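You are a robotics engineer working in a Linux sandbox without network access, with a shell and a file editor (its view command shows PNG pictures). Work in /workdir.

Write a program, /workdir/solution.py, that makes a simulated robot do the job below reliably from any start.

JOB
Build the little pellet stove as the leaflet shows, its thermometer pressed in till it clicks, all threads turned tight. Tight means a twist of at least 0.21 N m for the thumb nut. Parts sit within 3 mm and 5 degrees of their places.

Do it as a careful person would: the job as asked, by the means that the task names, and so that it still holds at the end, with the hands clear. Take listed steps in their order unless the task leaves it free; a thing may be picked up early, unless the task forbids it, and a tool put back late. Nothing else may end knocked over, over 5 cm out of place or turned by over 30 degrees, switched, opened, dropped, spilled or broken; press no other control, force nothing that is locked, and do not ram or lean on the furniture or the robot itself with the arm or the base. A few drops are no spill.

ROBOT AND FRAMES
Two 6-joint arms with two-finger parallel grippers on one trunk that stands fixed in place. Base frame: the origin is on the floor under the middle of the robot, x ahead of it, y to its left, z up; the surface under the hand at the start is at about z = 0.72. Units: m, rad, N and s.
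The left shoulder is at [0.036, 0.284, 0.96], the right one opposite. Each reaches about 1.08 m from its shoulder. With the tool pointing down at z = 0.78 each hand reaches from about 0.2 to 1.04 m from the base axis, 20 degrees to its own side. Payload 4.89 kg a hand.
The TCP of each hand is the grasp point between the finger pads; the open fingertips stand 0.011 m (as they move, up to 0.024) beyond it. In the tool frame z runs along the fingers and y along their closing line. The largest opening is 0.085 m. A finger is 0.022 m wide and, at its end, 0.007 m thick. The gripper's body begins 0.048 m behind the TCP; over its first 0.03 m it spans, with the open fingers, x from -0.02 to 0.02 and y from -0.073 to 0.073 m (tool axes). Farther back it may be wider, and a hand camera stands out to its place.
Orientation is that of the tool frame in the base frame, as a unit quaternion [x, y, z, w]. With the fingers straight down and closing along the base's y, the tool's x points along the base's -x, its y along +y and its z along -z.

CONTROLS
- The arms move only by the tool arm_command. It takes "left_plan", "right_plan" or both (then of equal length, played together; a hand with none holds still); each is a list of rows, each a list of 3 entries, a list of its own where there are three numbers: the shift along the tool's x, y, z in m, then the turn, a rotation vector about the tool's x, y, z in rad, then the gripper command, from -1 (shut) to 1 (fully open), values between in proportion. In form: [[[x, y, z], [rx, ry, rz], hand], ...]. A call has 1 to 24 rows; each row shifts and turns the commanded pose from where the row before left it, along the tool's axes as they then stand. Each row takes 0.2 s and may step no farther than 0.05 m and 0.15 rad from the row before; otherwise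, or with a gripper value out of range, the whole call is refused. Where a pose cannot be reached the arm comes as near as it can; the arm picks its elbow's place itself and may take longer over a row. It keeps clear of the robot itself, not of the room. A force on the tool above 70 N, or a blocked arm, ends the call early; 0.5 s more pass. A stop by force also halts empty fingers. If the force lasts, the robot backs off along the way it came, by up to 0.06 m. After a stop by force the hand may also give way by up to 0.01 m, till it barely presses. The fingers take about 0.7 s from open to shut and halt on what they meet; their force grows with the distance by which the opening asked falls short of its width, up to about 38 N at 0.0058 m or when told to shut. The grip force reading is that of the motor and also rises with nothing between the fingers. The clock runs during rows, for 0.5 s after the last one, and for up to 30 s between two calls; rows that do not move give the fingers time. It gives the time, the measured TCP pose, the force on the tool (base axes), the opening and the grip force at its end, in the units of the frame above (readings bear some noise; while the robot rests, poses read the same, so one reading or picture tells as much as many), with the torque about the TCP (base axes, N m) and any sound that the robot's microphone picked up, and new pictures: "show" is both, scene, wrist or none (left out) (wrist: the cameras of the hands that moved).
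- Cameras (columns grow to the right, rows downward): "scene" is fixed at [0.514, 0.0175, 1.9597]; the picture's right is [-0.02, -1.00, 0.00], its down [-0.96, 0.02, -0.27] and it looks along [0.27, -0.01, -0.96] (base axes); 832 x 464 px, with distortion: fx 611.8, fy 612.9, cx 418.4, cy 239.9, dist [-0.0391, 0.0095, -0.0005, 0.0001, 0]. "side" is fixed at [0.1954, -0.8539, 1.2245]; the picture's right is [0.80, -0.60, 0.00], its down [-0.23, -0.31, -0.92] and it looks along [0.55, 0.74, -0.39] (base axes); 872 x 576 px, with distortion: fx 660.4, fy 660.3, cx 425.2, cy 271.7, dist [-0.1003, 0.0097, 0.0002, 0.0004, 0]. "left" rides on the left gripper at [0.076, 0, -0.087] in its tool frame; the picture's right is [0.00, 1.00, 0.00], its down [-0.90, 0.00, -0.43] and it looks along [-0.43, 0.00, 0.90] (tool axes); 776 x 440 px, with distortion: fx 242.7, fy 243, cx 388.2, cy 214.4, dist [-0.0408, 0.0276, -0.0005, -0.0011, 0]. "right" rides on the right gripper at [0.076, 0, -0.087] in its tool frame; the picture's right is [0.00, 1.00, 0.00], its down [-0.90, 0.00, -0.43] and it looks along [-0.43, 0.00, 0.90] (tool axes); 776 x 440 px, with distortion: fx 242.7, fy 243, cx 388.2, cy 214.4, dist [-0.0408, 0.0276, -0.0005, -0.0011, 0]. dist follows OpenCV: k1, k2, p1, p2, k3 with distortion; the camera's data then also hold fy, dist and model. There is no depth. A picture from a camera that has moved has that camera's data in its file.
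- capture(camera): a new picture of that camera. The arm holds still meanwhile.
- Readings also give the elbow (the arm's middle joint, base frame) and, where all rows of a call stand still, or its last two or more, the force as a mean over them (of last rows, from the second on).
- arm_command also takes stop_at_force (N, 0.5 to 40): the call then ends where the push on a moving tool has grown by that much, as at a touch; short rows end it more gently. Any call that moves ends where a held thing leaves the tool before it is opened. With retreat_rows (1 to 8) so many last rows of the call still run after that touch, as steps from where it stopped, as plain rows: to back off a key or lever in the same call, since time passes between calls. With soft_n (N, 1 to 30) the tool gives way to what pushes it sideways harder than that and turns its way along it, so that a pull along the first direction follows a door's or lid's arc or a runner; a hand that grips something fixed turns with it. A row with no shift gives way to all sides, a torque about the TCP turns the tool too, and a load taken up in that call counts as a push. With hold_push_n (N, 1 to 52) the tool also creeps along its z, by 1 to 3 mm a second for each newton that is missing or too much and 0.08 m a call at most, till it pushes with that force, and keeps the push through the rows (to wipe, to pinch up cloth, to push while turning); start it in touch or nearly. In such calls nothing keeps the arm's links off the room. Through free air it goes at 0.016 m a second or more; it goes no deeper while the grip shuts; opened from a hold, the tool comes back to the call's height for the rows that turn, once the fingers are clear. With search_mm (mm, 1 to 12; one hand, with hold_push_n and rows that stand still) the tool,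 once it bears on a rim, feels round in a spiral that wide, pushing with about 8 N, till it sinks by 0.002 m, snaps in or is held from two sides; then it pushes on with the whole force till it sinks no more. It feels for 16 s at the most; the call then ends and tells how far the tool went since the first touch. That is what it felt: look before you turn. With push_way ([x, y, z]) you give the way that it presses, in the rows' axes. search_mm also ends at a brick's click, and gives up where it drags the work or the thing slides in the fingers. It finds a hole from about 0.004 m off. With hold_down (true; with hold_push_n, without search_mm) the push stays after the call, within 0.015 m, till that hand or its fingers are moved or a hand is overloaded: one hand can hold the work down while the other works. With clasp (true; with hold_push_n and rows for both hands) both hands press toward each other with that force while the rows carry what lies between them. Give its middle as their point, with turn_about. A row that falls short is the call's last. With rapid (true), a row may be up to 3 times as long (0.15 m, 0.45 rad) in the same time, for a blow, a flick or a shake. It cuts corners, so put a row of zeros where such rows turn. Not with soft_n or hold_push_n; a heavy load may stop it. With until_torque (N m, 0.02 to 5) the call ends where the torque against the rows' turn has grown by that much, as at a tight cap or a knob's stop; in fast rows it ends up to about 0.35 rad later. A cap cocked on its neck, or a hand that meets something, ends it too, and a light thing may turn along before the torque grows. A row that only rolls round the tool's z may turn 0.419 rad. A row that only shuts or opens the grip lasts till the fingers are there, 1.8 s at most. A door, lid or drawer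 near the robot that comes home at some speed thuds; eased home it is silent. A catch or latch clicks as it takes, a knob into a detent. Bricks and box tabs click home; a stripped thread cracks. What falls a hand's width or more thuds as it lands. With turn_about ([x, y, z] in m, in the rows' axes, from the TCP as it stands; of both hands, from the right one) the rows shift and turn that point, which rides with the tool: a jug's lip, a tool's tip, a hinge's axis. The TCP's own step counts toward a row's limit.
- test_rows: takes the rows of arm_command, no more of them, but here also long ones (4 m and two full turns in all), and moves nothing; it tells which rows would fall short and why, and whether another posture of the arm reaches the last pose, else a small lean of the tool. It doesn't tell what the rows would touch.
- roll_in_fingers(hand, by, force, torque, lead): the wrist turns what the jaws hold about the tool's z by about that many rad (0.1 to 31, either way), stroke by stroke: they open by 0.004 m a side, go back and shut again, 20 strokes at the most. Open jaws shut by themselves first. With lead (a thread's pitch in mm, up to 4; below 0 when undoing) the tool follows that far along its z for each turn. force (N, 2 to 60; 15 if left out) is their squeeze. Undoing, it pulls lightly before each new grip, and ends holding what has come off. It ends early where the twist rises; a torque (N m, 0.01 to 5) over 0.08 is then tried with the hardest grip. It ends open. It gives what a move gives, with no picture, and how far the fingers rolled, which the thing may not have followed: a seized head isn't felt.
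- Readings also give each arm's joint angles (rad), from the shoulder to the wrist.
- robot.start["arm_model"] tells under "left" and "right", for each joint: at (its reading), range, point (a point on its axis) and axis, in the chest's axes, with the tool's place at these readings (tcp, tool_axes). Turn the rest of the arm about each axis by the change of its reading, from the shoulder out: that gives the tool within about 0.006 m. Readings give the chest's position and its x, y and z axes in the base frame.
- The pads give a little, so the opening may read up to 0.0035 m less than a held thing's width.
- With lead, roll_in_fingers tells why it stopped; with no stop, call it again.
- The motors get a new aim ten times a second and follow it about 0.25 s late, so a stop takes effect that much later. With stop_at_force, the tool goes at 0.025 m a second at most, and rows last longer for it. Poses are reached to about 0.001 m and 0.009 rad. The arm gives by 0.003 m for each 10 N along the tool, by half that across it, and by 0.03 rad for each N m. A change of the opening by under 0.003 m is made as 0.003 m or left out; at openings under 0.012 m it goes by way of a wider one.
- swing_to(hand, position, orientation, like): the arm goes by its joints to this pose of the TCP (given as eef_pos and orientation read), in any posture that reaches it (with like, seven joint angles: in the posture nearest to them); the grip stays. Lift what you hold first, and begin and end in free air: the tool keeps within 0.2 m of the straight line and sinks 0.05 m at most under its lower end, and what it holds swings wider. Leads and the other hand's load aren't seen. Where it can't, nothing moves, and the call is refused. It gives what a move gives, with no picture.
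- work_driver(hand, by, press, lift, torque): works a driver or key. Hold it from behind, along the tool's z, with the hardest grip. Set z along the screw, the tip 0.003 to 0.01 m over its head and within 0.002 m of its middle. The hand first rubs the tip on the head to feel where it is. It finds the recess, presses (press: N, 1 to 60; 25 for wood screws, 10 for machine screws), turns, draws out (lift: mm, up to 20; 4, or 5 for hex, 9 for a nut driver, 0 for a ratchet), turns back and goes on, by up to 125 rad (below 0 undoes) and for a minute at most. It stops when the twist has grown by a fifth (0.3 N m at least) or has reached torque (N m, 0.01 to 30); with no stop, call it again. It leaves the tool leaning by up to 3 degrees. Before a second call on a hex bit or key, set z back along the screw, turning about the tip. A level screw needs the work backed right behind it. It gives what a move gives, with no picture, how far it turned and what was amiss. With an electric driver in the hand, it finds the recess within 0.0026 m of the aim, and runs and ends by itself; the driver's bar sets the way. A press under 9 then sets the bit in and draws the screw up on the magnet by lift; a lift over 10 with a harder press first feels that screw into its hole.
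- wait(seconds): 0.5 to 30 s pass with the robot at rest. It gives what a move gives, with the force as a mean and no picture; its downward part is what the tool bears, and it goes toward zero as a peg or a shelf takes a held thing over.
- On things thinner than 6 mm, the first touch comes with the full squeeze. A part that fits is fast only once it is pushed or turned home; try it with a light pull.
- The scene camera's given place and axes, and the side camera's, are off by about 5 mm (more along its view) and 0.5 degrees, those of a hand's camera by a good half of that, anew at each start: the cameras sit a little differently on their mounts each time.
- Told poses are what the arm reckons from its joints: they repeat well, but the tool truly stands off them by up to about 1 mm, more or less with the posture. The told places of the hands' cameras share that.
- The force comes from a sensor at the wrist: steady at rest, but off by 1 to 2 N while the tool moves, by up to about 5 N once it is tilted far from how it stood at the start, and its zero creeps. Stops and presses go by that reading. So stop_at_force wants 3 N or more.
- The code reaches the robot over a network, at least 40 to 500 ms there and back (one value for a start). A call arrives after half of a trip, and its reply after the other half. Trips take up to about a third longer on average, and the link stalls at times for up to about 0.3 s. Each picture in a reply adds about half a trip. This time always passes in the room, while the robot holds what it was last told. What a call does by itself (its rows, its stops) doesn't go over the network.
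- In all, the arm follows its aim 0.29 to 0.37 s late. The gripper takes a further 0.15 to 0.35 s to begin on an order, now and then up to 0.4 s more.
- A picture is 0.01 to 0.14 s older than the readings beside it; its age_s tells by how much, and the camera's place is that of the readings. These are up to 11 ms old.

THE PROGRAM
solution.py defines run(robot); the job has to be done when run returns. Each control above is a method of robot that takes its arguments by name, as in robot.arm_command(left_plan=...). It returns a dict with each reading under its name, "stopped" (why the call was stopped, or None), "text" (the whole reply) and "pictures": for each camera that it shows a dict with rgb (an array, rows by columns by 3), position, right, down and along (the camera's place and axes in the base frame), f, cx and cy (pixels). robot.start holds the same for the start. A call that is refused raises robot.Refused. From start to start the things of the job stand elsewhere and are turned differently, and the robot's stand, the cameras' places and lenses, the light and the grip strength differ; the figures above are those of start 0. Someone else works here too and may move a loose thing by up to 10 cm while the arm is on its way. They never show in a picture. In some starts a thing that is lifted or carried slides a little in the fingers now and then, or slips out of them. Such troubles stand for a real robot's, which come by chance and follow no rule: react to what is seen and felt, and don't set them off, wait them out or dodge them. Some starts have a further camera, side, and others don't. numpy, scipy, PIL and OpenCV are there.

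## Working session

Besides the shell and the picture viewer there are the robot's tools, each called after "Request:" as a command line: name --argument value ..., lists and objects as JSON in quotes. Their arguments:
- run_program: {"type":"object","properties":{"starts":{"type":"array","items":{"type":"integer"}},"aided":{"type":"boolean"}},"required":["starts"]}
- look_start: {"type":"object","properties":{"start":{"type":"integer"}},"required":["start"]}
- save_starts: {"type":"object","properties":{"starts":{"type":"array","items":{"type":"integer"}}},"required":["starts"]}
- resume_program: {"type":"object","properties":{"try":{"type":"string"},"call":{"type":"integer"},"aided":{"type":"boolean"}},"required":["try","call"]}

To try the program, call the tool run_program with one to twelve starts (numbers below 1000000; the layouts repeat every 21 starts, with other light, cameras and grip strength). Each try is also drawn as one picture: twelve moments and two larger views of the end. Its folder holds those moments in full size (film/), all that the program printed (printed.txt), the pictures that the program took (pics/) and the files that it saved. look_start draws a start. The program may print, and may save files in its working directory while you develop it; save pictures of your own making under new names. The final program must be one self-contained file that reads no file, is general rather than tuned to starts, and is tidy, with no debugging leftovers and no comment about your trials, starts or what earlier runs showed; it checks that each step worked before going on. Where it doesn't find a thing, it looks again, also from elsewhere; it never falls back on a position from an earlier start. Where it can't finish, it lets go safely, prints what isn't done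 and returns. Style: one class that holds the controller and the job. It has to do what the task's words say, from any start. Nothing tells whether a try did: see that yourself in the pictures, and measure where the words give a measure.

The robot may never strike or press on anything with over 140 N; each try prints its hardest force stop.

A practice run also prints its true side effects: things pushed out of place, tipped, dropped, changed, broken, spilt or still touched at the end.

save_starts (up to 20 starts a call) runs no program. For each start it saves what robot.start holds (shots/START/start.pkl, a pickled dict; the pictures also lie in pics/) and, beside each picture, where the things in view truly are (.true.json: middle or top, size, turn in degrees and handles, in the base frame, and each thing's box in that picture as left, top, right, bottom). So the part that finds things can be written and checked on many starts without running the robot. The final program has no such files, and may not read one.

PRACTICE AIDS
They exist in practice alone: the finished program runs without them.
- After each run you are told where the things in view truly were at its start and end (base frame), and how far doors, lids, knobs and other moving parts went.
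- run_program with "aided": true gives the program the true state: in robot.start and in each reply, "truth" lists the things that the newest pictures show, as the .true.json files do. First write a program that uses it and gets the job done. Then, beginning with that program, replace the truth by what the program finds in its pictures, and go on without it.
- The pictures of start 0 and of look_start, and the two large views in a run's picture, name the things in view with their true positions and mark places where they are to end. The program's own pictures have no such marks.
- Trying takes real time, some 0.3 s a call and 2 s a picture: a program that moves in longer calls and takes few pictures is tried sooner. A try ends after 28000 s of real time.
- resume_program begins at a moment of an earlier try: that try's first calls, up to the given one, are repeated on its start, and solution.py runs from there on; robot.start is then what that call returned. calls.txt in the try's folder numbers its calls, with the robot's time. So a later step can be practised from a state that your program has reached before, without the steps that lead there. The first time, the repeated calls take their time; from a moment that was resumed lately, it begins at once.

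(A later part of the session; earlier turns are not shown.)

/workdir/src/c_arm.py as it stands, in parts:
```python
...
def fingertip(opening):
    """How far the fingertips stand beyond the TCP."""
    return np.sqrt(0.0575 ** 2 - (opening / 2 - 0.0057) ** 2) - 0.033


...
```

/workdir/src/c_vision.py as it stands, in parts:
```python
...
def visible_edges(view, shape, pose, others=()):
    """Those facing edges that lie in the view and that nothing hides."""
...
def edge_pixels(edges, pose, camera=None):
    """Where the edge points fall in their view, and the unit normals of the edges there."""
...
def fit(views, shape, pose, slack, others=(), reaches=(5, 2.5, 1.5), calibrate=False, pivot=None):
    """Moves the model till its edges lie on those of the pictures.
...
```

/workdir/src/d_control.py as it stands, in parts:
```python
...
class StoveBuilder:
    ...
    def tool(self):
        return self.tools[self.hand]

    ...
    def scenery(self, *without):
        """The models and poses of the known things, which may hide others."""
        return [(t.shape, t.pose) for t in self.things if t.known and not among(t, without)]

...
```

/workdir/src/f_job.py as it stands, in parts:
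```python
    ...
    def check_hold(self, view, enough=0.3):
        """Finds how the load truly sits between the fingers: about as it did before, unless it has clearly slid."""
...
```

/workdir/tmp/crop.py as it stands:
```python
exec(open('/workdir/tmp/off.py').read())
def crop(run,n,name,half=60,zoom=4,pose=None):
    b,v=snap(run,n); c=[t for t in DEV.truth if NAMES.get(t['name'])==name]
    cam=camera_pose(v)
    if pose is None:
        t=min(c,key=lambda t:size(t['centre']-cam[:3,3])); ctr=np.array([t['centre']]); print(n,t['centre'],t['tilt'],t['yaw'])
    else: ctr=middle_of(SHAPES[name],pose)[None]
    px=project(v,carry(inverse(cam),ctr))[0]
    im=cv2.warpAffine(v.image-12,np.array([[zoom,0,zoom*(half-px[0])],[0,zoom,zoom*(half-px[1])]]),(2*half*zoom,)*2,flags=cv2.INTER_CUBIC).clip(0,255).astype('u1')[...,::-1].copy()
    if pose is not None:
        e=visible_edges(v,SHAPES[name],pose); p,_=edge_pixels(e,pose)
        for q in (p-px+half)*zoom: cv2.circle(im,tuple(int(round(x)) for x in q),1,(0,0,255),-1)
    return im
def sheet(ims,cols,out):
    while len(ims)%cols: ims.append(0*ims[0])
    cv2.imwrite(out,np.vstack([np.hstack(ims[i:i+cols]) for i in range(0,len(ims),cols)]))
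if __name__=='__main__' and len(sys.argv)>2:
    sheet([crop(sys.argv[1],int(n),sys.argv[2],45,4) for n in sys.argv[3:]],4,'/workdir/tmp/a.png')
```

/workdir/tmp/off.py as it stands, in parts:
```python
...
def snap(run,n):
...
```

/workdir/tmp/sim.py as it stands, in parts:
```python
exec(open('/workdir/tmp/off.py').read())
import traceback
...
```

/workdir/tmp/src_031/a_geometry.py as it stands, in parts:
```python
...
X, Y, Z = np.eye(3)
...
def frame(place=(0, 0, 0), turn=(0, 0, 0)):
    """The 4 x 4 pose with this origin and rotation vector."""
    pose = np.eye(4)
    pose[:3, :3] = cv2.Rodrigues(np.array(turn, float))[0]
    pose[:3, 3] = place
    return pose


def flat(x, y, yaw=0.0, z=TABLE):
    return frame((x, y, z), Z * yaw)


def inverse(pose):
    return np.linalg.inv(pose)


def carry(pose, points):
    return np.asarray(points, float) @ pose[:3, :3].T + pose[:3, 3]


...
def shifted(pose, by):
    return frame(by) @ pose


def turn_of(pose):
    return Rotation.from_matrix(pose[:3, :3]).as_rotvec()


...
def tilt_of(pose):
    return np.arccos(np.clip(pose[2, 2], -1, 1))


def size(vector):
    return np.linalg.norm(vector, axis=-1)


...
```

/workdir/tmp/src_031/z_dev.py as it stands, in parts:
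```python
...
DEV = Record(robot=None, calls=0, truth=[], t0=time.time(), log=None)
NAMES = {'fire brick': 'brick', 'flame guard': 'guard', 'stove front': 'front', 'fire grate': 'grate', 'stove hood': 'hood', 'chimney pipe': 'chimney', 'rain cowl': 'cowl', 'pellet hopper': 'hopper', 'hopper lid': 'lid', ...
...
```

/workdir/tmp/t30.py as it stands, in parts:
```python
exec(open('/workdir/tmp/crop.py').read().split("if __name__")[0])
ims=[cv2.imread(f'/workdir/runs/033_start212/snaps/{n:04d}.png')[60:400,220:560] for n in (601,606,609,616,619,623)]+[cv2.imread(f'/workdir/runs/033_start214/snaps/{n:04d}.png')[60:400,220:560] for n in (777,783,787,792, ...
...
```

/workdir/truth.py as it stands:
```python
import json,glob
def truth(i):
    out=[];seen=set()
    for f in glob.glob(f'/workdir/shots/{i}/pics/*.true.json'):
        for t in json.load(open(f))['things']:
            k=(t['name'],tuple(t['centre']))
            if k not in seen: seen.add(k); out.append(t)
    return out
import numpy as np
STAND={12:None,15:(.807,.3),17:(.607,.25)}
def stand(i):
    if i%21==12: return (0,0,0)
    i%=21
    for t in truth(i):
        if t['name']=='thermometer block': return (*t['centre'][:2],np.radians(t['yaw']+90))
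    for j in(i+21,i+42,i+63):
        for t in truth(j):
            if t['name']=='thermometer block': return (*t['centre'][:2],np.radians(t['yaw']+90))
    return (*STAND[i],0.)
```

```bash
cd /workdir && for p in brick guard grate hood nut thermometer front hopper lid chimney cowl; do echo "== $p"; grep -h "  seat $p" runs/03[23]_start*/log.txt | sed -e 's/.*seat [a-z]* //' -e 's/yaw.*//' -e 's/tilt 0//' | tr -d '[]' | awk '{printf "%s/%s(%.1f %.1f %.1f|%s) ", $1,$2,$3,$4,$5,$6} END{print ""}' | fold -w 200 | head -8; done
```

```text
== brick
0.99/0.99(0.5 0.0 0.0|0.3) 0.96/0.96(-0.1 -1.0 -0.3|0.5) 0.69/0.77(-0.5 1.1 -1.3|2.7) 0.96/0.98(0.0 -0.7 -0.6|2.0) 0.96/0.97(-0.2 0.3 0.3|0.4) 0.99/0.99(-0.4 -0.8 0.0|0.7) 0.75/0.8(0.2 0.2 -0.6|2.1) 0
.98/0.98(-0.6 -0.5 -0.4|2.1) 0.98/0.98(-0.5 0.8 -0.3|0.7) 0.96/0.95(-0.3 -0.6 0.1|0.2) 0.82/0.96(-0.7 0.5 -1.9|0.8) 0.91/0.97(-0.9 -0.7 -0.1|2.7) 0.97/0.97(0.0 0.4 0.1|0.4) 0.91/0.9(-0.4 -0.5 -0.1|0.5
) 0.88/0.72(-0.0 0.2 -0.5|2.6) 0.98/0.95(-0.3 -0.8 -0.4|2.5) 0.99/0.99(0.9 1.1 -0.3|0.1) 0.98/0.97(0.7 -0.8 0.1|1.0) 0.8/0.79(-0.4 0.1 -0.5|2.4) 0.86/0.97(-0.7 0.4 -0.8|2.6) 0.92/0.98(1.1 0.4 -0.6|0.5
) 0.93/0.95(0.8 -0.4 0.2|0.6) 0.9/0.97(-0.9 1.3 -1.1|2.3) 0.89/0.88(0.9 -0.1 -1.3|2.4) 0.92/0.94(0.6 0.5 0.2|0.3) 0.94/0.95(-0.7 -0.4 -0.5|0.1) 0.81/0.71(-0.1 1.2 -1.6|2.4) 0.84/0.92(0.4 -1.3 -0.3|3.1
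) 0.95/0.99(1.1 1.0 -0.8|0.5) 0.97/0.98(-1.0 -0.3 -1.1|0.3) 0.92/0.98(0.3 1.0 -0.9|0.3) 0.88/0.95(1.0 -0.2 -1.5|1.8) 0.97/0.97(-0.8 1.0 -0.1|1.1) 0.93/0.95(-0.8 0.1 -0.0|0.9) 0.98/0.98(-0.6 -3.7 0.0|0
.4) 0.64/0.81(0.4 -2.3 -1.2|3.8) 0.98/0.97(0.2 0.8 0.2|1.0) 0.96/0.98(0.3 -0.7 -0.2|0.5) 0.89/0.78(0.3 1.3 -0.2|0.4) 0.98/0.98(0.6 -0.5 -0.7|2.1) 0.98/0.98(-0.0 0.7 -0.3|0.2) 0.98/0.98(0.4 -0.4 0.2|0.
3) 0.83/0.85(0.1 1.0 -0.4|0.2) 0.8/0.94(-0.0 -0.8 -1.4|2.5) 0.91/0.91(-0.0 1.0 1.1|0.4) 0.99/0.99(0.7 -0.2 -0.4|0.5) 0.95/0.94(0.1 0.8 -0.2|0.5) 0.83/0.97(-0.5 -0.9 -0.7|3.0) 0.98/0.98(0.8 0.6 -0.3|0.
4) 0.96/0.97(-0.2 -0.4 0.0|0.3) 0.86/0.89(0.6 1.0 -0.4|0.5) 0.78/0.92(0.0 -0.4 -1.1|3.1) 0.99/0.99(0.3 0.6 -0.6|0.4) 0.97/0.98(0.3 -0.8 -0.5|1.3) 0.51/0.72(1.1 1.5 -2.2|2.1) 0.86/0.91(-0.0 -0.3 -1.6|1
== guard
0.87/0.88(0.5 -0.4 0.5|0.2) 0.94/0.94(-0.8 -0.6 -0.1|0.3) 0.92/0.92(0.1 0.2 0.6|0.8) 0.79/0.79(0.6 0.7 -0.2|2.8) 0.93/0.94(0.8 1.0 0.3|0.4) 0.84/0.82(-0.2 0.2 0.3|0.9) 0.95/0.96(0.6 0.1 -0.6|0.3) 0.9/
0.9(0.8 -0.2 0.1|0.4) 0.97/0.97(0.2 0.3 0.3|0.3) 0.87/0.87(-0.1 -0.5 0.5|0.1) 0.83/0.84(0.4 -0.8 1.1|0.6) 0.98/0.98(-0.3 -0.2 0.2|0.1) 0.72/0.66(0.4 -0.6 0.2|0.9) 0.96/0.96(-0.3 -0.7 0.3|1.8) 0.9/0.97
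(-0.3 1.0 0.5|0.6) 0.62/0.91(0.4 0.1 6.1|4.5) 0.67/0.85(0.1 -1.0 6.5|4.5) 0.62/0.88(0.4 -2.6 5.7|4.6) 0.89/0.81(0.6 -0.6 1.4|1.3) 0.87/0.82(-2.5 -0.1 -0.3|1.9) 0.9/0.9(-0.5 0.4 -0.3|2.0) 
== grate
0.67/0.67(-1.5 -0.5 0.4|2.4) 0.6/0.65(-0.4 -0.3 -0.1|1.5) 0.66/0.69(-0.9 -0.2 0.7|0.9) 0.55/0.58(-0.8 -0.1 0.5|2.4) 0.76/0.76(-0.4 1.5 0.0|0.2) 0.64/0.67(-0.2 0.7 0.2|1.1) 0.63/0.67(0.3 0.7 1.1|1.1) 0
.59/0.67(-1.1 0.7 -1.3|1.5) 0.75/0.79(0.9 -0.2 0.6|0.4) 0.61/0.66(-1.6 1.5 -0.4|2.0) 0.59/0.64(-2.0 0.2 0.1|1.4) 0.7/0.74(-1.2 1.0 0.9|0.5) 0.53/0.55(-0.1 1.5 -0.6|1.4) 0.75/0.76(-1.1 0.8 0.0|1.0) 0.6
6/0.69(1.0 0.7 1.0|0.2) 0.71/0.7(0.2 0.2 0.4|0.3) 0.75/0.76(-1.7 0.2 -0.0|1.5) 0.68/0.69(-0.5 0.1 0.2|0.4) 
== hood
0.69/0.78(-1.4 -0.5 0.3|0.4) 0.77/0.8(0.1 0.6 0.1|0.3) 0.75/0.75(-0.1 -0.7 0.2|0.2) 0.8/0.81(-0.5 0.3 0.0|0.3) 0.78/0.78(-0.5 0.5 0.0|0.1) 0.68/0.75(0.0 0.8 0.2|0.5) 0.8/0.82(0.4 0.1 0.2|0.2) 0.78/0.8
1(0.5 1.1 -0.0|0.1) 0.84/0.84(-0.3 0.8 -0.1|0.1) 0.78/0.82(0.0 0.3 0.1|0.3) 0.79/0.79(-0.1 -0.9 0.0|0.3) 0.77/0.82(0.2 -0.1 0.2|0.4) 0.77/0.82(-0.1 0.9 0.3|0.4) 0.75/0.78(-0.7 0.7 0.4|0.4) 0.76/0.78(0
.9 -0.7 -0.2|0.2) 0.72/0.8(1.0 1.0 -0.4|0.2) 
== nut
0.77/0.75(1.2 -0.2 -0.2|0.5) 0.88/0.89(1.2 1.0 0.1|0.4) 0.91/0.91(-0.0 -1.1 -0.1|0.4) 0.8/0.81(-0.9 0.1 0.2|1.4) 0.86/0.86(-0.3 -0.5 -0.3|1.0) 0.9/0.91(-0.5 -1.2 0.4|0.5) 0.87/0.87(0.5 -0.1 0.5|1.0) 0
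.73/0.73(0.7 -1.2 0.0|1.1) 0.75/0.75(-0.1 -0.1 0.0|1.5) 0.95/0.94(-0.6 -0.7 -1.5|0.6) 0.89/0.88(0.1 0.2 -0.2|0.9) 0.86/0.87(-1.4 -1.5 0.5|1.4) 0.85/0.84(-1.2 -0.1 0.2|1.6) 0.87/0.87(-0.2 -1.4 -0.0|0.7
) 0.86/0.86(0.5 -0.1 -0.0|0.3) 0.9/0.9(-0.5 -1.3 0.2|0.9) 0.73/0.71(-0.5 0.1 -0.1|0.5) 0.8/0.82(0.2 0.0 -0.2|0.7) 0.81/0.81(-0.8 1.5 0.1|1.5) 0.84/0.83(-1.0 -0.7 -0.3|1.2) 0.76/0.74(-0.6 0.4 -0.6|1.5)
 0.87/0.89(0.3 -1.2 0.1|0.8) 0.9/0.91(-0.7 -0.2 0.6|1.0) 0.77/0.75(0.4 -1.6 0.1|1.1) 0.86/0.9(0.1 0.3 -1.0|0.7) 0.83/0.83(-0.8 -0.2 0.1|0.1) 0.72/0.7(-1.6 0.9 -0.3|1.6) 0.92/0.94(-0.8 -1.1 -0.1|0.2) 0
.87/0.87(-0.8 0.1 -0.1|1.7) 
== thermometer
0.65/0.73(1.6 0.1 1.8|1.1) 0.79/0.79(2.1 -0.0 1.0|1.8) 0.81/0.82(1.4 -0.1 0.8|0.6) 0.64/0.74(2.4 0.7 1.4|2.0) 0.85/0.84(1.1 0.2 1.9|0.7) 0.85/0.85(1.2 0.2 0.4|0.1) 0.6/0.76(0.8 -0.2 4.0|1.6) 0.66/0.76
(2.1 0.3 1.5|1.8) 0.83/0.88(0.6 0.4 2.4|0.4) 0.74/0.79(1.7 -0.5 2.0|1.8) 0.69/0.75(2.1 0.2 1.3|2.6) 0.75/0.77(2.3 0.6 0.5|1.8) 0.77/0.8(1.2 -0.2 0.8|0.8) 0.74/0.79(1.6 -0.4 1.5|1.6) 0.81/0.83(2.2 0.7 
0.9|1.4) 
== front
0.86/0.86(0.4 0.3 0.4|2.9) 0.8/0.81(0.3 0.4 0.2|2.7) 0.78/0.79(0.5 0.0 0.2|2.9) 0.77/0.8(0.3 -1.8 0.3|2.8) 0.82/0.83(0.6 -0.3 0.1|3.2) 0.46/0.87(-1.6 0.5 -0.6|3.0) 0.77/0.78(-0.4 0.9 0.4|0.3) 0.72/0.7
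7(0.0 1.5 0.2|2.4) 0.84/0.82(-0.6 0.1 1.4|2.9) 0.52/0.77(-0.5 1.0 0.1|2.9) 0.82/0.86(1.0 0.4 -0.1|3.2) 0.74/0.79(-0.4 1.4 1.1|3.1) 0.56/0.76(-0.1 1.3 0.6|2.9) 0.84/0.83(0.5 0.2 -0.3|2.3) 
== hopper
0.74/0.72(0.8 -0.0 -0.2|0.9) 0.77/0.85(-0.6 -0.8 -0.6|1.1) 0.88/0.89(1.0 -0.5 -0.1|0.1) 0.81/0.8(0.4 0.5 -0.4|0.1) 0.83/0.82(0.1 -0.4 -0.6|0.0) 0.81/0.82(-0.1 -0.1 0.2|0.3) 0.84/0.85(0.2 -0.2 -0.2|0.3
) 0.85/0.87(1.1 -0.3 0.1|0.2) 0.77/0.77(0.4 -0.7 -0.4|0.5) 0.84/0.86(0.4 -0.5 0.8|0.3) 0.76/0.82(1.3 0.5 0.1|0.3) 0.78/0.79(0.4 -0.1 -0.4|0.3) 0.82/0.83(0.1 0.4 -0.2|0.2) 0.86/0.86(0.1 0.2 -0.0|0.4) 
== lid
0.83/0.89(1.1 -0.7 -0.1|0.9) 0.95/0.95(-0.0 -0.3 -0.2|0.2) 0.92/0.92(-0.1 -0.6 -0.0|0.2) 0.88/0.87(0.3 -0.1 -0.5|0.8) 0.93/0.92(-0.2 -0.1 0.4|0.2) 0.94/0.94(-0.3 -0.5 -0.2|0.3) 0.93/0.93(-0.5 -0.3 0.5
|0.8) 0.96/0.96(0.3 0.4 0.0|0.1) 0.91/0.9(-0.1 -0.2 0.4|0.7) 0.92/0.91(-1.1 0.1 -0.2|0.6) 0.93/0.94(-0.4 -0.2 0.1|0.2) 0.9/0.88(-0.5 -0.1 0.7|0.2) 0.93/0.93(-0.6 -0.0 0.3|0.7) 0.91/0.91(0.3 -0.5 -0.4|
0.2) 
== chimney
0.87/0.91(1.0 -0.6 -0.2|0.4) 0.92/0.95(1.0 0.4 -0.5|0.4) 0.93/0.94(0.4 -0.3 -0.3|0.7) 0.74/0.82(0.6 1.1 0.2|1.2) 0.98/0.98(0.8 0.0 -0.2|0.3) 0.14/0.25(2.3 -1.3 4.1|7.7) 0.95/0.92(0.6 1.2 0.2|0.6) 0.37
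/0.81(1.3 0.2 12.1|4.6) 0.78/0.94(1.0 0.3 0.3|0.6) 0.84/0.89(1.3 2.0 -0.3|1.1) 0.83/0.92(0.6 0.4 0.3|0.3) 0.75/0.83(2.1 -1.6 -0.3|0.5) 0.81/0.79(0.9 -0.1 0.7|0.3) 0.9/0.95(1.4 0.9 -0.3|0.5) 
== cowl
0.66/0.69(-0.9 -1.0 0.5|0.4) 0.81/0.81(0.2 -0.0 0.4|0.4) 0.86/0.86(-0.2 0.3 0.6|0.2) 0.9/0.85(-0.1 -0.0 0.1|0.9) 0.86/0.83(0.7 -0.4 0.7|1.3) 0.83/0.85(-0.2 -0.2 1.0|1.0) 0.8/0.84(-0.3 -0.3 0.7|0.6) 0.
77/0.86(-0.2 0.2 1.1|0.8) 0.92/0.88(0.8 0.6 0.5|2.0) 0.74/0.75(0.2 0.1 0.8|0.5) 0.84/0.85(-0.1 0.2 0.3|0.5) 0.85/0.87(1.8 0.9 1.0|1.4) 
```

```bash
cd /workdir && cat > tmp/t31.py <<'EOF'
exec(open('/workdir/tmp/off.py').read())
import collections
S=collections.defaultdict(list)
for d in sorted(glob.glob('/workdir/runs/03[23]_start*')):
    fs=sorted(glob.glob(d+'/snaps/*.pkl')); D=pickle.load(open(fs[-1],'rb'))
    if D['done']<14: continue
    T={}
    for f in fs[-8:]:
        for t in pickle.load(open(f,'rb'))['truth']: T[t['name'],round(t['centre'][1]*20) if t['name'] in('thumb nut','fire brick') else 0]=t
    nuts=sorted([t['centre'] for (n,_),t in T.items() if n=='thumb nut'],key=lambda c:c[1])
    if len(nuts)<2: continue
    a,c=np.array(nuts[0]),np.array(nuts[-1]); P=flat(*((a+c)/2)[:2],np.arctan2(*(c-a)[1::-1])-np.pi/2)
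    for (n,_),t in T.items():
        if n in NAMES and n not in('fire brick',): S[n].append(carry(inverse(P),t['centre'])*1e3*(1,np.sign(1 if n!='thumb nut' else carry(inverse(P),t['centre'])[1]),1))
print(t)
for n,v in S.items(): print(n,len(v),np.median(v,0),np.std(v,0))
EOF
./py tmp/t31.py
cat > tmp/t32.py <<'EOF'
exec(open('/workdir/tmp/off.py').read())
import re,collections
rows=collections.defaultdict(list)
for d in sorted(glob.glob('/workdir/runs/033_start*')):
  run=os.path.basename(d); last=''
  for l in open(d+'/log.txt'):
    if '  width ' in l: fresh=2
    if '  hold ' in l and fresh:
        fresh-=1
        n=int(l[1:l.index(']')])
        try: b,v=snap(run,n)
        except Exception: continue
        load=b.load
        if not load or fresh!=1: continue
        c=[t for t in DEV.truth if NAMES.get(t['name'])==load.name]
        if not c: continue
        mid=lambda p: carry(p,(load.shape.low+load.shape.high)/2+Z*0.005*(load.name=='cowl'))
        t=min(c,key=lambda t:size(mid(load.pose)-t['centre']))
        others, pivot = b.scenery(load), b.tool @ frame(Z * (fingertip(b.width) - 0.008))
        fits = [(load.pose,0)]+[fit([v], load.shape, load.pose, (shift, 0.0004, shift, 0.002, turn, 0.002), others, reaches, pivot=pivot)
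                for shift, turn, reaches in ((0.0006, 0.004, (3, 2, 1.5)), (0.004, 0.06, (9, 5, 3, 2, 1.5)))]
        e=[(mid(p)-t['centre'])@b.tool[:3,:3]*1e3 for p,s in fits]
        rows[load.name].append(f"{run[-3:]} {n} prior {e[0].round(1)} tilt {np.degrees(tilt_of(load.pose)):.1f}/{t['tilt']} | {fits[1][1]:.2f} {fits[2][1]:.2f} wide {e[2].round(1)} {np.degrees(turn_of(inverse(pivot)@fits[2][0]@inverse(load.pose)@pivot))[1]:.1f}")
for k in ('hopper','lid','chimney','cowl','thermometer','nut'):
    print('==',k); print('\n'.join(rows[k]))
EOF
./py tmp/t32.py
```

```text
{'name': 'thermometer block', 'centre': [0.757, 0.3, 0.736], 'size': [0.04, 0.04, 0.032], 'yaw': -90.0, 'tilt': 0, 'foot_top_z': [0.72, 0.752]}
flame guard 12 [60.052 -0.145 56.   ] [0.566 0.677 0.   ]
stove front 12 [-150.777    0.374   80.   ] [0.61  0.793 0.   ]
fire grate 12 [100.704   0.372  48.   ] [0.759 0.749 0.   ]
stove hood 12 [ 3.757  0.486 96.   ] [0.458 0.702 0.   ]
chimney pipe 12 [-89.937   0.498 180.   ] [0.746 0.961 0.   ]
rain cowl 12 [-89.937   0.627 241.5  ] [1.178 1.328 0.5  ]
pellet hopper 12 [101.377   0.049 146.   ] [0.395 0.941 0.   ]
hopper lid 12 [101.485   0.36  182.   ] [0.755 1.302 0.   ]
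thumb nut 24 [  0. 140.  92.] [0.    0.172 0.276]
stove thermometer 12 [-28.    -45.788 132.5  ] [0.431 0.62  0.5  ]
thermometer block 12 [-118.233  157.494   16.   ] [11.914  8.983  0.   ]
== hopper
210 543 prior [-1.  -0.1 -0.9] tilt 0.0/0 | 0.65 0.74 wide [ 0.2 -0.4 -1.8] 0.0
211 682 prior [ 0.5 -0.4 -0.8] tilt 0.1/1 | 0.73 0.86 wide [-0.5 -0.8  0.5] -0.0
212 557 prior [ 0.   0.4 -0.2] tilt 0.3/0 | 0.52 0.53 wide [-0.1  0.5 -0.3] -0.5
213 569 prior [-0.   0.1 -0.1] tilt 0.5/1 | 0.59 0.79 wide [-0.8  0.  -1.3] -0.2
214 733 prior [-0.1  0.3  0.1] tilt 0.1/0 | 0.56 0.79 wide [-0.7  0.4 -1.4] -0.2
215 480 prior [-1.6 -0.2 -0.1] tilt 0.5/1 | 0.59 0.76 wide [-3.3 -0.1  2. ] -1.4
215 523 prior [-2.   0.4  0. ] tilt 0.4/1 | 0.68 0.76 wide [-3.3  0.5  1.5] -0.7
216 865 prior [ 0.8 -0.5  0.3] tilt 0.1/0 | 0.29 0.78 wide [-0.6 -0.2 -1.6] 0.2
217 534 prior [-1.2  0.3 -0.3] tilt 0.4/1 | 0.57 0.59 wide [-0.7  0.6 -0.6] 0.0
218 885 prior [-1.4 -0.2  0.7] tilt 0.1/0 | 0.81 0.79 wide [-0.9  0.2  0.8] 0.2
219 821 prior [-1.3 -0.2 -1.1] tilt 0.2/0 | 0.60 0.75 wide [ 0.3 -0.3 -1.7] -0.2
229 564 prior [-1.5 -0.  -0.2] tilt 0.3/0 | 0.58 0.75 wide [-0.1 -0.3 -0.8] 0.0
== lid
210 564 prior [ 1.4 -0.7  1.1] tilt 0.2/1 | 0.47 0.49 wide [ 1.8 -0.7 -0.8] -0.8
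211 65 prior [1.5 0.2 1.3] tilt 0.0/0 | 0.75 0.68 wide [0.2 0.2 3. ] -0.4
211 705 prior [ 0.1 -0.2  0.9] tilt 0.1/0 | 0.85 0.85 wide [-0.2  0.4  1.1] 0.0
212 578 prior [ 1.2 -0.1  1. ] tilt 0.4/1 | 0.71 0.74 wide [-0.7 -0.1  2.9] -0.8
213 591 prior [-0.6  0.5  0.4] tilt 0.3/0 | 0.91 0.89 wide [-1.1  0.5 -0. ] 0.2
214 754 prior [ 0.4 -0.1  1.3] tilt 0.2/0 | 0.38 0.91 wide [-1.4  0.3  0.4] 0.1
215 545 prior [-0.2  0.2  1.4] tilt 0.2/0 | 0.73 0.74 wide [ 0.3 -0.2  1.8] 0.0
216 884 prior [ 1.7 -0.2  0.8] tilt 0.1/0 | 0.47 0.53 wide [0.8 0.  1.2] -1.1
217 558 prior [-0.6  0.4  0.9] tilt 0.2/1 | 0.82 0.83 wide [-1.1  0.4  0.2] -0.1
218 35 prior [-0.8 -0.6  1.5] tilt 0.5/1 | 0.66 0.69 wide [-1.7 -0.4  3. ] -0.5
218 905 prior [0.9 0.2 1.4] tilt 0.1/0 | 0.51 0.47 wide [0.8 0.2 0.8] -1.5
219 841 prior [0.4 0.5 0.8] tilt 0.3/0 | 0.45 0.57 wide [-0.9  0.5  1.3] -1.0
229 583 prior [0.2 0.6 1.1] tilt 0.3/1 | 0.63 0.73 wide [0.2 1.1 0.7] -1.3
== chimney
210 583 prior [-0.7  0.1  0.2] tilt 0.5/1 | 0.73 0.76 wide [-0.7  0.4  0.3] 0.3
211 724 prior [ 1.1 -0.1  0.5] tilt 0.3/1 | 0.77 0.86 wide [ 0.  -0.2  0.5] -0.4
212 599 prior [-0.2 -0.2  0.5] tilt 0.2/0 | 0.89 0.88 wide [-0.4 -0.4  0.4] 0.0
213 610 prior [-0.1  0.6 -0.1] tilt 0.4/1 | 0.76 0.71 wide [ 0.5  0.8 -0.6] 0.1
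214 775 prior [ 0.3  0.  -0.4] tilt 0.2/1 | 0.60 0.70 wide [0.4 0.2 0.6] 0.7
215 565 prior [-1.  -0.6  0.3] tilt 0.3/0 | 0.72 0.74 wide [-1.4 -0.6  0.2] 0.1
216 903 prior [ 0.9  0.4 -0.6] tilt 0.0/0 | 0.69 0.71 wide [ 0.3  0.6 -0.3] 0.1
217 579 prior [0.6 0.2 0.4] tilt 0.4/1 | 0.32 0.33 wide [0.6 0.3 0.3] -0.1
218 925 prior [-1.2 -0.1 -0.1] tilt 0.5/0 | 0.62 0.68 wide [-0.7  0.2 -0.4] -0.2
219 883 prior [-1.4 -0.4  1.1] tilt 0.2/0 | 0.76 0.77 wide [-2.  -0.2  1.8] 0.5
229 602 prior [-1.   0.7 -0.5] tilt 0.1/1 | 0.64 0.59 wide [-1.3  1.  -0.2] 0.0
== cowl
210 604 prior [-0.5 -0.4  0.2] tilt 0.2/0 | 0.59 0.63 wide [-1.3 -0.5  0.3] -0.6
211 754 prior [ 0.3 -0.1  0.1] tilt 0.3/0 | 0.81 0.80 wide [-0.1 -0.2  0. ] 0.4
213 630 prior [-0.5  0.5  0.9] tilt 0.2/0 | 0.62 0.65 wide [0.5 0.7 0.5] 0.5
215 601 prior [-0.8  0.   0.6] tilt 0.4/0 | 0.66 0.67 wide [-0.8  0.1  0.3] 0.7
216 923 prior [0.3 0.6 0.6] tilt 0.4/0 | 0.68 0.68 wide [1.  0.7 0.1] -0.0
217 602 prior [-0.   0.2  0.4] tilt 0.1/0 | 0.41 0.37 wide [-0.1  0.3 -0.3] -0.5
218 947 prior [-0.4  0.1  0.9] tilt 0.3/1 | 0.32 0.45 wide [0.9 0.3 0.2] 0.7
219 924 prior [-1.4  0.7  0. ] tilt 0.3/1 | 0.67 0.65 wide [-1.7  0.7  0.4] 0.2
229 622 prior [-1.6  0.1  0. ] tilt 0.4/1 | 0.44 0.58 wide [-0.4  0.3 -1.8] 0.8
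== thermometer
210 420 prior [-0.9  0.4 -0.7] tilt 0.3/1 | 0.80 0.77 wide [-0.1  0.1 -2.1] -2.3
211 535 prior [ 0.4 -0.  -0.3] tilt 0.3/1 | 0.54 0.71 wide [ 1.1  0.4 -1.6] -0.5
212 493 prior [ 0.  -0.4 -0. ] tilt 0.4/0 | 0.80 0.86 wide [-1.3 -0.4  0.8] 1.0
213 446 prior [ 0.7  0.2 -0.3] tilt 0.3/1 | 0.67 0.60 wide [ 1.4  0.4 -2.3] -1.5
213 476 prior [ 1.6 -0.7 -5. ] tilt 0.3/2 | 0.35 0.56 wide [ 2.5 -0.1 -3.7] 0.3
214 57 prior [ 0.2  0.4 -1.1] tilt 90.0/90 | 0.46 0.66 wide [-2.2  0.5 -0. ] 1.9
214 80 prior [ 0.7 -0.6 -0.5] tilt 0.4/1 | 0.70 0.59 wide [ 0.6 -0.6 -2.4] 4.2
214 600 prior [ 1.2 -0.  -0.4] tilt 0.3/1 | 0.44 0.81 wide [ 0.7  0.3 -2.9] -1.0
215 417 prior [-1.1 -0.1  0.3] tilt 0.4/0 | 0.58 0.84 wide [ 1.2  0.1 -2.7] -2.3
216 712 prior [ 0.1  0.2 -0.3] tilt 0.3/1 | 0.45 0.70 wide [-0.6  0.7 -1.6] -1.0
217 371 prior [-0.3  0.5  0.2] tilt 0.1/1 | 0.49 0.76 wide [-0.8  1.  -1.4] -0.6
218 788 prior [-1.2  0.3 -0.4] tilt 0.4/1 | 0.52 0.70 wide [-1.   0.7 -1.8] -1.1
219 674 prior [-1.2  0.1  0.2] tilt 0.4/1 | 0.57 0.67 wide [-0.2  0.3 -1.2] -2.6
229 486 prior [-0.8  0.6 -0.4] tilt 0.2/3 | 0.90 0.90 wide [ 0.1  0.4 -0.6] -1.5
== nut
210 36 prior [-1.3 -0.4  0.4] tilt 0.0/1 | 0.65 0.85 wide [-3.2  0.1  2. ] -1.1
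210 350 prior [-0.1 -0.4  0.1] tilt 0.3/0 | 0.77 0.85 wide [-1.4  0.1  0.8] -0.4
210 377 prior [-0.1  0.1  0.4] tilt 0.1/0 | 0.85 0.93 wide [-1.9  0.5  1.5] -0.9
210 395 prior [-1.3 -0.5  0. ] tilt 0.1/0 | 0.63 0.76 wide [-1.5  0.   0.5] -0.2
211 51 prior [ 0.4 -0.1 -0.2] tilt 0.2/1 | 0.98 0.96 wide [ 0.  -0.4  0.5] -0.0
211 446 prior [-0.1 -0.2 -0.2] tilt 0.3/0 | 0.94 0.92 wide [-1.  -0.4  1.3] 0.5
211 490 prior [ 1.1 -0.4 -0.1] tilt 0.0/1 | 0.89 0.96 wide [-0.7 -0.6  1.6] 0.1
211 508 prior [1.1 0.1 0.1] tilt 0.1/0 | 0.91 0.96 wide [-0.1 -0.1  0.9] -0.6
212 441 prior [ 0.1 -0.1  0.5] tilt 0.4/0 | 0.82 0.86 wide [-0.8 -0.2  1.3] -0.0
212 468 prior [ 0.2 -0.2  0.3] tilt 0.2/1 | 0.87 0.96 wide [-1.7 -0.4  1.9] 0.7
213 373 prior [0.9 0.3 0.7] tilt 0.2/0 | 0.85 0.92 wide [-0.   0.6  1.2] -0.4
213 404 prior [-0.3 -0.4  0.4] tilt 0.3/0 | 0.71 0.87 wide [-1.2  0.1  2.3] -0.2
213 420 prior [ 0.4 -0.6 -2.3] tilt 0.2/0 | 0.23 0.70 wide [ 1.6 -0.2 -0.4] 0.2
214 527 prior [ 1.2 -0.3  0.6] tilt 0.2/0 | 0.85 0.88 wide [0.1 0.3 1.3] -0.6
214 554 prior [ 1.5  0.1 -0.2] tilt 0.0/0 | 0.86 0.91 wide [0.8 0.7 0.2] 0.3
214 572 prior [ 0.1 -0.5  0. ] tilt 0.4/1 | 0.91 0.87 wide [-0.4 -0.2  0.9] -0.7
215 345 prior [-0.7  0.1  0.1] tilt 0.2/1 | 0.76 0.92 wide [-2.5  0.3  1.5] 0.4
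215 376 prior [0.5 0.4 0.5] tilt 0.2/0 | 0.64 0.89 wide [-2.2  0.5  2.9] 0.2
215 391 prior [-1.   0.3  0.4] tilt 0.1/0 | 0.85 0.88 wide [-2.1  0.5  1.9] -0.2
216 641 prior [-0.1  0.1 -0.3] tilt 0.3/0 | 0.91 0.94 wide [-0.4  0.5  0.1] -0.2
216 669 prior [-1.   0.1  0.2] tilt 0.3/0 | 0.83 0.83 wide [-1.4  0.2  1.3] -0.4
216 687 prior [ 0.9 -0.3  0.4] tilt 0.1/1 | 0.89 0.93 wide [ 0.1 -0.1  1. ] -1.0
217 320 prior [-0.4 -0.1  0.2] tilt 0.3/1 | 0.44 0.42 wide [-0.5  0.2 -0.1] -0.4
217 346 prior [-0.5 -0.4  0.3] tilt 0.4/2 | 0.37 0.40 wide [-0.3 -0.3  0.4] 0.7
218 706 prior [-0.1  0.4  0.9] tilt 0.1/8 | 0.70 0.70 wide [0.2 0.7 0.6] -0.9
218 722 prior [-1.6  0.2 -3.2] tilt 0.3/0 | 0.15 0.89 wide [-2.1  0.7  1.7] -0.1
218 747 prior [-1.1  0.3  0.5] tilt 0.1/0 | 0.76 0.91 wide [-1.8  0.9  1.3] -0.3
218 764 prior [-1.4  0.7  0.4] tilt 0.3/0 | 0.27 0.30 wide [-1.8  0.8  0.9] 0.2
219 36 prior [-0.9  0.1 -0.5] tilt 0.2/0 | 0.89 0.95 wide [-2.4  0.2  1.1] -0.3
219 607 prior [-1.2 -0.1  0.3] tilt 0.2/0 | 0.87 0.90 wide [-2.1 -0.5  1.7] -0.4
219 631 prior [ 0.   0.2 -0. ] tilt 0.2/1 | 0.79 0.83 wide [-1.3  0.   1.1] -0.2
219 647 prior [-0.7  0.4  0.2] tilt 0.2/0 | 0.86 0.92 wide [-2.7  0.5  2. ] -0.2
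225 130 prior [-1.1  0.2 -0. ] tilt 0.3/1 | 0.86 0.88 wide [-1.8  0.5  0.6] -0.1
229 420 prior [-0.9  0.4  0.3] tilt 0.3/0 | 0.71 0.85 wide [-1.7  1.   0.9] -0.0
229 446 prior [-0.4  0.3  0. ] tilt 0.3/1 | 0.83 0.96 wide [-1.6  0.8  1.2] -0.3
229 461 prior [-0.3  0.2 -0.1] tilt 0.2/1 | 0.61 0.77 wide [-0.6  0.9  0.1] 0.5
```

```bash
cd /workdir && cat > tmp/t33.py <<'EOF'
exec(open('/workdir/tmp/off.py').read())
import re,collections
def old(b,v,start):
    load=b.load; others, pivot = b.scenery(load), b.tool @ frame(Z * (fingertip(b.width) - 0.008))
    fits=[fit([v], load.shape, start, (shift, 0.0004, shift, 0.002, turn, 0.002), others, reaches, pivot=pivot)
                for shift, turn, reaches in ((0.0006, 0.004, (3, 2, 1.5)), (0.004, 0.06, (9, 5, 3, 2, 1.5)))]
    p,s=fits[fits[1][1] > fits[0][1] + 0.05]
    return p if s>0.3 else start
def new(b,v,start):
    load=b.load; others, pivot = b.scenery(load), b.tool @ frame(Z * (fingertip(b.width) - 0.008))
    down=-Z@pivot[:3,:3]; pivot=pivot@frame(turn=Y*np.arctan2(down[0],down[2]))
    fits=[fit([v], load.shape, start, (across, 0.0004, shift, 0.002, turn, 0.002), others, reaches, pivot=pivot)
                for across,shift, turn, reaches in ((0.0006,0.0006, 0.004, (5,3, 2, 1.5)), (0.0006,0.008,0.006,(20,9,5,3,2,1.5)), (0.004,0.004, 0.06, (14,9, 5, 3, 2, 1.5)))]
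    out=[]
    for h in ((0,0.05,0.1),(0,0.08,0.16),(0,0.1,0.25)):
        p,s=fits[np.argmax([f[1]-k for f,k in zip(fits,h)])]
        out.append(p if s>0.3 else start)
    return out
R=collections.defaultdict(list)
rng=np.random.default_rng(0)
for d in sorted(glob.glob('/workdir/runs/033_start*'))[int(sys.argv[1])::2]:
  run=os.path.basename(d); fresh=0
  for l in open(d+'/log.txt'):
    if '  width ' in l: fresh=1
    if '  hold ' in l and fresh:
        fresh=0
        n=int(l[1:l.index(']')])
        try: b,v=snap(run,n)
        except Exception: continue
        load=b.load
        if not load or tilt_of(load.pose)>0.1: continue
        c=[t for t in DEV.truth if NAMES.get(t['name'])==load.name]
        if not c: continue
        M=(load.shape.low+load.shape.high)/2+Z*0.005*(load.name=='cowl')
        t=min(c,key=lambda t:size(carry(load.pose,M)-t['centre']))
        if t['tilt']>1: continue
        T=shifted(load.pose,t['centre']-carry(load.pose,M))
        piv=b.tool @ frame(Z * (fingertip(b.width) - 0.008))
        for tag,start in (('none',load.pose),('3mm',shifted(load.pose,Z*0.003)),('-7mm',shifted(load.pose,Z*-0.007)),('4deg',piv@frame(turn=Y*0.07*rng.choice((1,-1)))@inverse(piv)@load.pose)):
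            res=[start,old(b,v,start),*new(b,v,start)]
            R[load.name,tag].append([(size((p-T)[:2,3])*1e3,abs((p-T)[2,3])*1e3) for p in res])
pickle.dump(dict(R),open(f'/workdir/tmp/t33_{sys.argv[1]}.pkl','wb'))
EOF
cat > tmp/t34.py <<'EOF'
import pickle,numpy as np
A,B=(pickle.load(open(f'/workdir/tmp/t33_{k}.pkl','rb')) for k in (0,1))
for key in sorted(A):
    r=np.array(A[key]+B.get(key,[]))
    print('%-12s %-5s %2d'%(*key,len(r)),' | '.join('%.1f/%.1f z%.1f/%.1f'%(np.sqrt((r[:,k,0]**2).mean()),r[:,k,0].max(),np.sqrt((r[:,k,1]**2).mean()),r[:,k,1].max()) for k in range(r.shape[1])))
EOF
(OMP_NUM_THREADS=1 ./py tmp/t33.py 0 & OMP_NUM_THREADS=1 ./py tmp/t33.py 1; wait); ./py tmp/t34.py
```

```text
brick        -7mm  53 1.3/2.6 z6.9/7.6 | 1.3/2.6 z4.1/9.5 | 1.4/2.6 z3.7/8.4 | 1.3/2.6 z3.5/7.3 | 1.3/2.6 z3.5/7.3
brick        3mm   53 1.3/2.6 z3.2/5.4 | 1.4/2.7 z2.1/6.6 | 1.4/2.6 z2.2/7.6 | 1.4/2.6 z2.2/7.6 | 1.4/2.6 z2.2/7.6
brick        4deg  53 2.2/4.4 z0.5/2.5 | 1.4/2.7 z1.6/5.7 | 1.5/2.7 z1.8/5.9 | 1.4/2.7 z1.7/5.9 | 1.5/2.7 z1.4/5.7
brick        none  53 1.3/2.6 z0.5/2.4 | 1.4/2.7 z2.2/7.2 | 1.4/2.7 z2.4/7.3 | 1.4/2.7 z2.3/7.3 | 1.4/2.7 z2.3/7.3
chimney      -7mm  11 1.0/1.7 z7.1/7.5 | 1.2/2.3 z0.9/1.6 | 1.1/1.8 z0.5/0.9 | 1.1/1.8 z0.4/0.8 | 1.1/1.8 z0.4/0.6
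chimney      3mm   11 1.0/1.7 z2.9/3.6 | 3.2/10.0 z1.4/4.4 | 3.2/10.0 z1.4/4.4 | 1.0/1.8 z0.8/2.4 | 1.1/1.8 z0.8/2.4
chimney      4deg  11 5.9/7.3 z0.4/0.8 | 2.1/5.9 z0.5/0.7 | 2.1/5.9 z0.5/0.7 | 2.4/5.9 z0.5/0.8 | 2.8/5.9 z0.5/0.8
chimney      none  11 1.0/1.7 z0.4/0.6 | 1.0/1.8 z0.4/0.7 | 1.1/1.8 z0.3/0.6 | 1.1/1.8 z0.3/0.6 | 1.1/1.8 z0.3/0.6
cowl         -7mm   9 0.9/1.6 z7.4/7.8 | 2.1/3.9 z1.7/3.2 | 1.0/1.8 z1.0/1.7 | 1.0/1.8 z1.0/1.7 | 1.0/1.8 z1.0/1.7
cowl         3mm    9 0.9/1.6 z2.6/3.0 | 1.0/1.6 z1.1/2.6 | 1.1/2.1 z1.1/2.6 | 0.9/1.7 z1.2/2.6 | 1.0/1.7 z1.1/2.6
cowl         4deg   9 2.2/3.8 z0.4/0.7 | 2.0/4.0 z0.6/1.6 | 2.0/3.8 z0.7/1.8 | 2.0/3.8 z1.1/2.7 | 2.1/3.5 z1.0/2.7
cowl         none   9 0.9/1.6 z0.5/0.8 | 0.9/1.6 z0.8/1.8 | 0.9/1.6 z1.1/2.1 | 1.0/1.6 z0.5/1.1 | 1.0/1.6 z0.5/1.1
front        -7mm   8 1.5/2.4 z7.2/8.1 | 1.8/2.7 z1.2/2.3 | 1.7/2.5 z1.6/3.1 | 1.5/2.5 z1.3/3.1 | 1.5/2.5 z1.3/3.1
front        3mm    8 1.5/2.4 z3.1/5.7 | 1.8/2.4 z2.2/4.9 | 1.6/2.4 z2.3/5.6 | 1.5/2.4 z2.3/5.6 | 1.5/2.4 z2.3/5.6
front        4deg   8 6.6/8.0 z1.0/1.8 | 2.1/3.9 z1.6/3.0 | 2.2/4.1 z1.4/2.0 | 3.9/8.0 z1.2/2.0 | 4.1/8.0 z1.3/2.0
front        none   8 1.5/2.4 z1.1/2.7 | 1.6/2.4 z1.4/2.7 | 1.7/2.4 z1.1/2.7 | 1.7/2.4 z1.1/2.7 | 1.6/2.4 z1.1/2.7
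grate        -7mm  12 1.1/2.0 z6.7/7.3 | 1.5/2.8 z0.6/0.8 | 1.3/2.8 z0.7/1.3 | 1.2/2.8 z0.7/1.3 | 0.9/1.4 z0.7/1.3
grate        3mm   12 1.1/2.0 z3.4/3.9 | 2.2/5.7 z0.8/1.3 | 1.7/3.1 z0.7/1.3 | 1.7/3.1 z0.7/1.3 | 1.2/3.1 z1.0/1.9
grate        4deg  12 1.6/2.8 z0.6/1.1 | 2.4/5.2 z0.8/1.3 | 2.4/5.3 z0.7/1.3 | 2.3/5.3 z0.7/1.3 | 1.7/2.9 z0.7/1.3
grate        none  12 1.1/2.0 z0.5/0.9 | 2.1/5.4 z0.6/0.8 | 2.0/5.4 z0.5/0.8 | 1.0/1.5 z0.7/1.3 | 1.1/2.0 z0.7/1.4
guard        -7mm  14 4.9/12.6 z7.3/8.5 | 4.9/12.7 z7.2/8.6 | 4.9/12.7 z6.5/8.6 | 4.9/12.7 z6.8/8.6 | 4.9/12.7 z6.8/8.6
guard        3mm   14 4.9/12.6 z2.8/3.6 | 4.6/11.9 z2.4/3.4 | 4.9/12.6 z2.6/4.7 | 4.9/12.6 z2.7/4.7 | 4.9/12.6 z2.8/4.7
guard        4deg  14 6.7/15.8 z4.2/4.9 | 6.8/15.8 z4.7/9.0 | 6.7/15.8 z4.8/10.2 | 6.7/15.8 z4.8/10.2 | 6.7/15.8 z4.2/5.0
guard        none  14 4.9/12.6 z0.6/1.5 | 4.9/14.1 z1.7/3.9 | 5.2/14.0 z2.0/7.0 | 4.9/12.6 z2.0/7.0 | 4.9/12.6 z2.0/7.0
hood         -7mm  15 0.9/1.9 z7.1/7.9 | 1.0/1.8 z0.7/1.6 | 1.0/1.8 z0.7/1.6 | 1.0/1.8 z0.7/1.6 | 0.9/1.8 z0.6/1.2
hood         3mm   15 0.9/1.9 z3.2/6.4 | 1.1/2.0 z0.6/1.1 | 1.1/2.0 z0.7/1.3 | 1.0/2.0 z0.7/1.3 | 1.0/2.0 z0.6/1.3
hood         4deg  15 8.7/10.5 z1.4/4.5 | 1.2/2.0 z0.6/1.1 | 1.4/2.9 z0.7/1.7 | 1.4/2.9 z0.7/1.7 | 3.7/8.7 z0.6/1.1
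hood         none  15 0.9/1.9 z1.0/3.4 | 1.0/1.9 z0.6/1.2 | 1.0/1.9 z0.5/1.0 | 1.0/1.9 z0.5/1.0 | 0.9/1.9 z0.5/0.8
hopper       -7mm  12 1.3/2.0 z6.8/7.2 | 1.9/4.5 z2.2/6.6 | 2.1/4.5 z1.1/2.3 | 2.0/4.5 z1.2/2.3 | 1.7/4.5 z1.1/2.3
hopper       3mm   12 1.3/2.0 z3.2/3.7 | 1.5/4.1 z1.3/1.9 | 1.9/4.1 z1.1/1.9 | 1.8/4.1 z1.2/1.9 | 1.1/2.1 z1.5/3.0
hopper       4deg  12 2.9/4.7 z0.4/0.8 | 1.9/4.3 z1.1/1.8 | 1.6/4.4 z1.0/1.8 | 1.9/4.4 z1.0/1.8 | 2.3/4.4 z1.0/1.8
hopper       none  12 1.3/2.0 z0.4/0.7 | 1.9/4.2 z1.1/1.8 | 1.7/4.2 z1.0/1.9 | 1.7/4.2 z0.9/1.9 | 1.2/2.0 z0.7/1.9
lid          -7mm  13 0.9/1.5 z8.2/8.7 | 1.8/3.6 z4.3/8.4 | 1.4/3.1 z1.8/3.7 | 1.4/3.1 z1.8/3.7 | 1.1/2.2 z1.7/3.7
lid          3mm   13 0.9/1.5 z1.9/2.4 | 1.2/2.2 z1.1/2.1 | 1.0/1.5 z1.3/2.0 | 1.0/1.5 z1.1/1.9 | 1.0/1.5 z1.4/2.5
lid          4deg  13 1.6/2.9 z1.2/1.6 | 1.5/2.8 z1.3/2.9 | 1.5/2.9 z1.0/1.4 | 1.5/2.9 z1.0/1.4 | 1.6/2.7 z1.3/2.7
lid          none  13 0.9/1.5 z1.2/1.7 | 1.0/1.6 z1.2/1.7 | 0.9/1.6 z1.2/1.7 | 0.9/1.6 z1.2/1.7 | 0.9/1.6 z1.2/1.7
nut          -7mm  34 0.9/1.6 z7.0/7.7 | 2.6/4.5 z3.4/9.4 | 2.2/4.1 z2.1/7.4 | 1.8/4.1 z1.9/7.4 | 1.6/4.1 z1.7/7.4
nut          3mm   34 0.9/1.6 z3.1/6.2 | 1.5/2.8 z1.0/1.9 | 1.3/2.8 z0.8/1.8 | 1.4/2.8 z0.9/2.6 | 1.3/2.8 z0.8/2.6
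nut          4deg  34 1.4/2.4 z0.8/3.3 | 2.0/3.9 z1.4/2.4 | 2.0/3.9 z1.4/2.4 | 2.0/3.9 z1.4/2.4 | 1.8/3.9 z1.1/2.4
nut          none  34 0.9/1.6 z0.8/3.2 | 1.7/3.3 z1.0/2.0 | 1.5/3.4 z0.8/2.1 | 1.3/3.4 z0.7/2.1 | 1.1/3.1 z0.5/1.8
thermometer  -7mm  11 0.9/1.2 z6.9/7.3 | 3.0/4.3 z1.3/2.9 | 2.2/4.3 z0.8/1.3 | 1.6/4.3 z1.4/3.2 | 1.0/1.5 z1.5/3.2
thermometer  3mm   11 0.9/1.2 z3.2/3.7 | 1.3/2.6 z2.6/3.5 | 1.0/2.0 z2.3/3.4 | 1.0/1.5 z2.4/3.4 | 1.0/1.5 z2.4/3.4
thermometer  4deg  11 3.0/3.6 z0.4/0.8 | 2.7/3.7 z1.3/3.6 | 2.7/3.7 z1.4/3.6 | 2.8/3.8 z1.4/3.6 | 3.1/3.8 z1.2/3.3
thermometer  none  11 0.9/1.2 z0.3/0.7 | 1.1/1.6 z1.6/2.9 | 1.0/1.6 z1.8/3.3 | 1.0/1.6 z1.7/3.3 | 1.0/1.4 z1.6/3.3
```

```bash
cd /workdir && cat > tmp/t35.py <<'EOF'
exec(open('/workdir/tmp/crop.py').read().split("if __name__")[0])
ims=[]
for d in sorted(glob.glob('/workdir/runs/033_start*')):
  run=os.path.basename(d); fresh=0
  for l in open(d+'/log.txt'):
    if '  width ' in l: fresh=1
    if '  hold ' in l and fresh:
        fresh=0
        n=int(l[1:l.index(']')])
        try: b,v=snap(run,n)
        except Exception: continue
        load=b.load
        if not load or load.name!=sys.argv[1]: continue
        c=[t for t in DEV.truth if NAMES.get(t['name'])==load.name]
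        M=(load.shape.low+load.shape.high)/2
        t=min(c,key=lambda t:size(carry(load.pose,M)-t['centre']))
        p0=load.pose; b.force=0; b.check_hold(v)
        e0,e1=((carry(p,M)-t['centre'])@p0[:3,:3]*1e3 for p in (p0,load.pose))
        if size(e1)>3.5 or len(sys.argv)>2:
            print(run,n,e0.round(1),e1.round(1),l.strip()[:130])
            im=(v.image-12).clip(0,255).astype('u1')[...,::-1].copy()
            for p,col in ((p0,(0,255,0)),(load.pose,(0,0,255))):
                e=visible_edges(v,load.shape,p,b.scenery(load)); px,_=edge_pixels(e,p)
                for q in px: cv2.circle(im,tuple(int(round(x)) for x in q),1,col,-1)
            ims.append(im[:400,120:660])
sheet(ims[:9],3,'/workdir/tmp/a.png')
EOF
./py tmp/t35.py brick
```

```text
033_start210 126 [ 2.  -0.1 -0.2] [ 1.6  0.5 -3.4] [126]   hold 0.35 (-0.0 0.4 -0.1 | -0.00 0.00 0.00) 0.56 (0.5 0.6 3.0 | -0.01 -0.49 -0.01) F [ 0.   0.  -4.2]
033_start212 131 [ 1.2 -0.6 -0.2] [-0.2 -0.9 -6.4] [131]   hold 0.17 (0.5 -0.2 -0.1 | 0.00 0.03 -0.01) 0.56 (0.4 -0.2 -4.1 | 0.00 -1.67 0.01) F [-0.5  0.5 -3.9]
033_start212 180 [ 0.8 -0.9  0.5] [ 0.2 -1.2 -5.9] [180]   hold 0.17 (-0.2 -0.1 0.0 | -0.00 -0.01 -0.01) 0.48 (0.7 -0.3 6.4 | 0.00 -0.23 -0.01) F [-0.4  0.1 -3.8]
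033_start218 114 [-0.   0.1  0.1] [-1.2  0.4 -7.2] [114]   hold 0.14 (0.3 0.0 -0.0 | -0.00 0.01 -0.00) 0.57 (1.0 0.3 7.2 | -0.00 0.95 -0.00) F [ 0.5  1.  -2.7]
033_start218 191 [ 1.1  0.3 -0.6] [0.6 0.6 6.3] [191]   hold 0.01 (-0.0 0.0 -0.0 | -0.00 0.00 -0.00) 0.50 (0.6 0.3 -7.0 | -0.00 -0.23 0.00) F [ 0.6  0.2 -2.4]
033_start229 125 [ 1.2 -0.4 -0. ] [ 1.   0.1 -4.2] [125]   hold 0.13 (-0.6 0.0 0.1 | -0.00 -0.02 -0.00) 0.40 (0.6 0.4 5.0 | -0.00 -1.86 -0.00) F [ 0.3 -0.6 -4.7]
```

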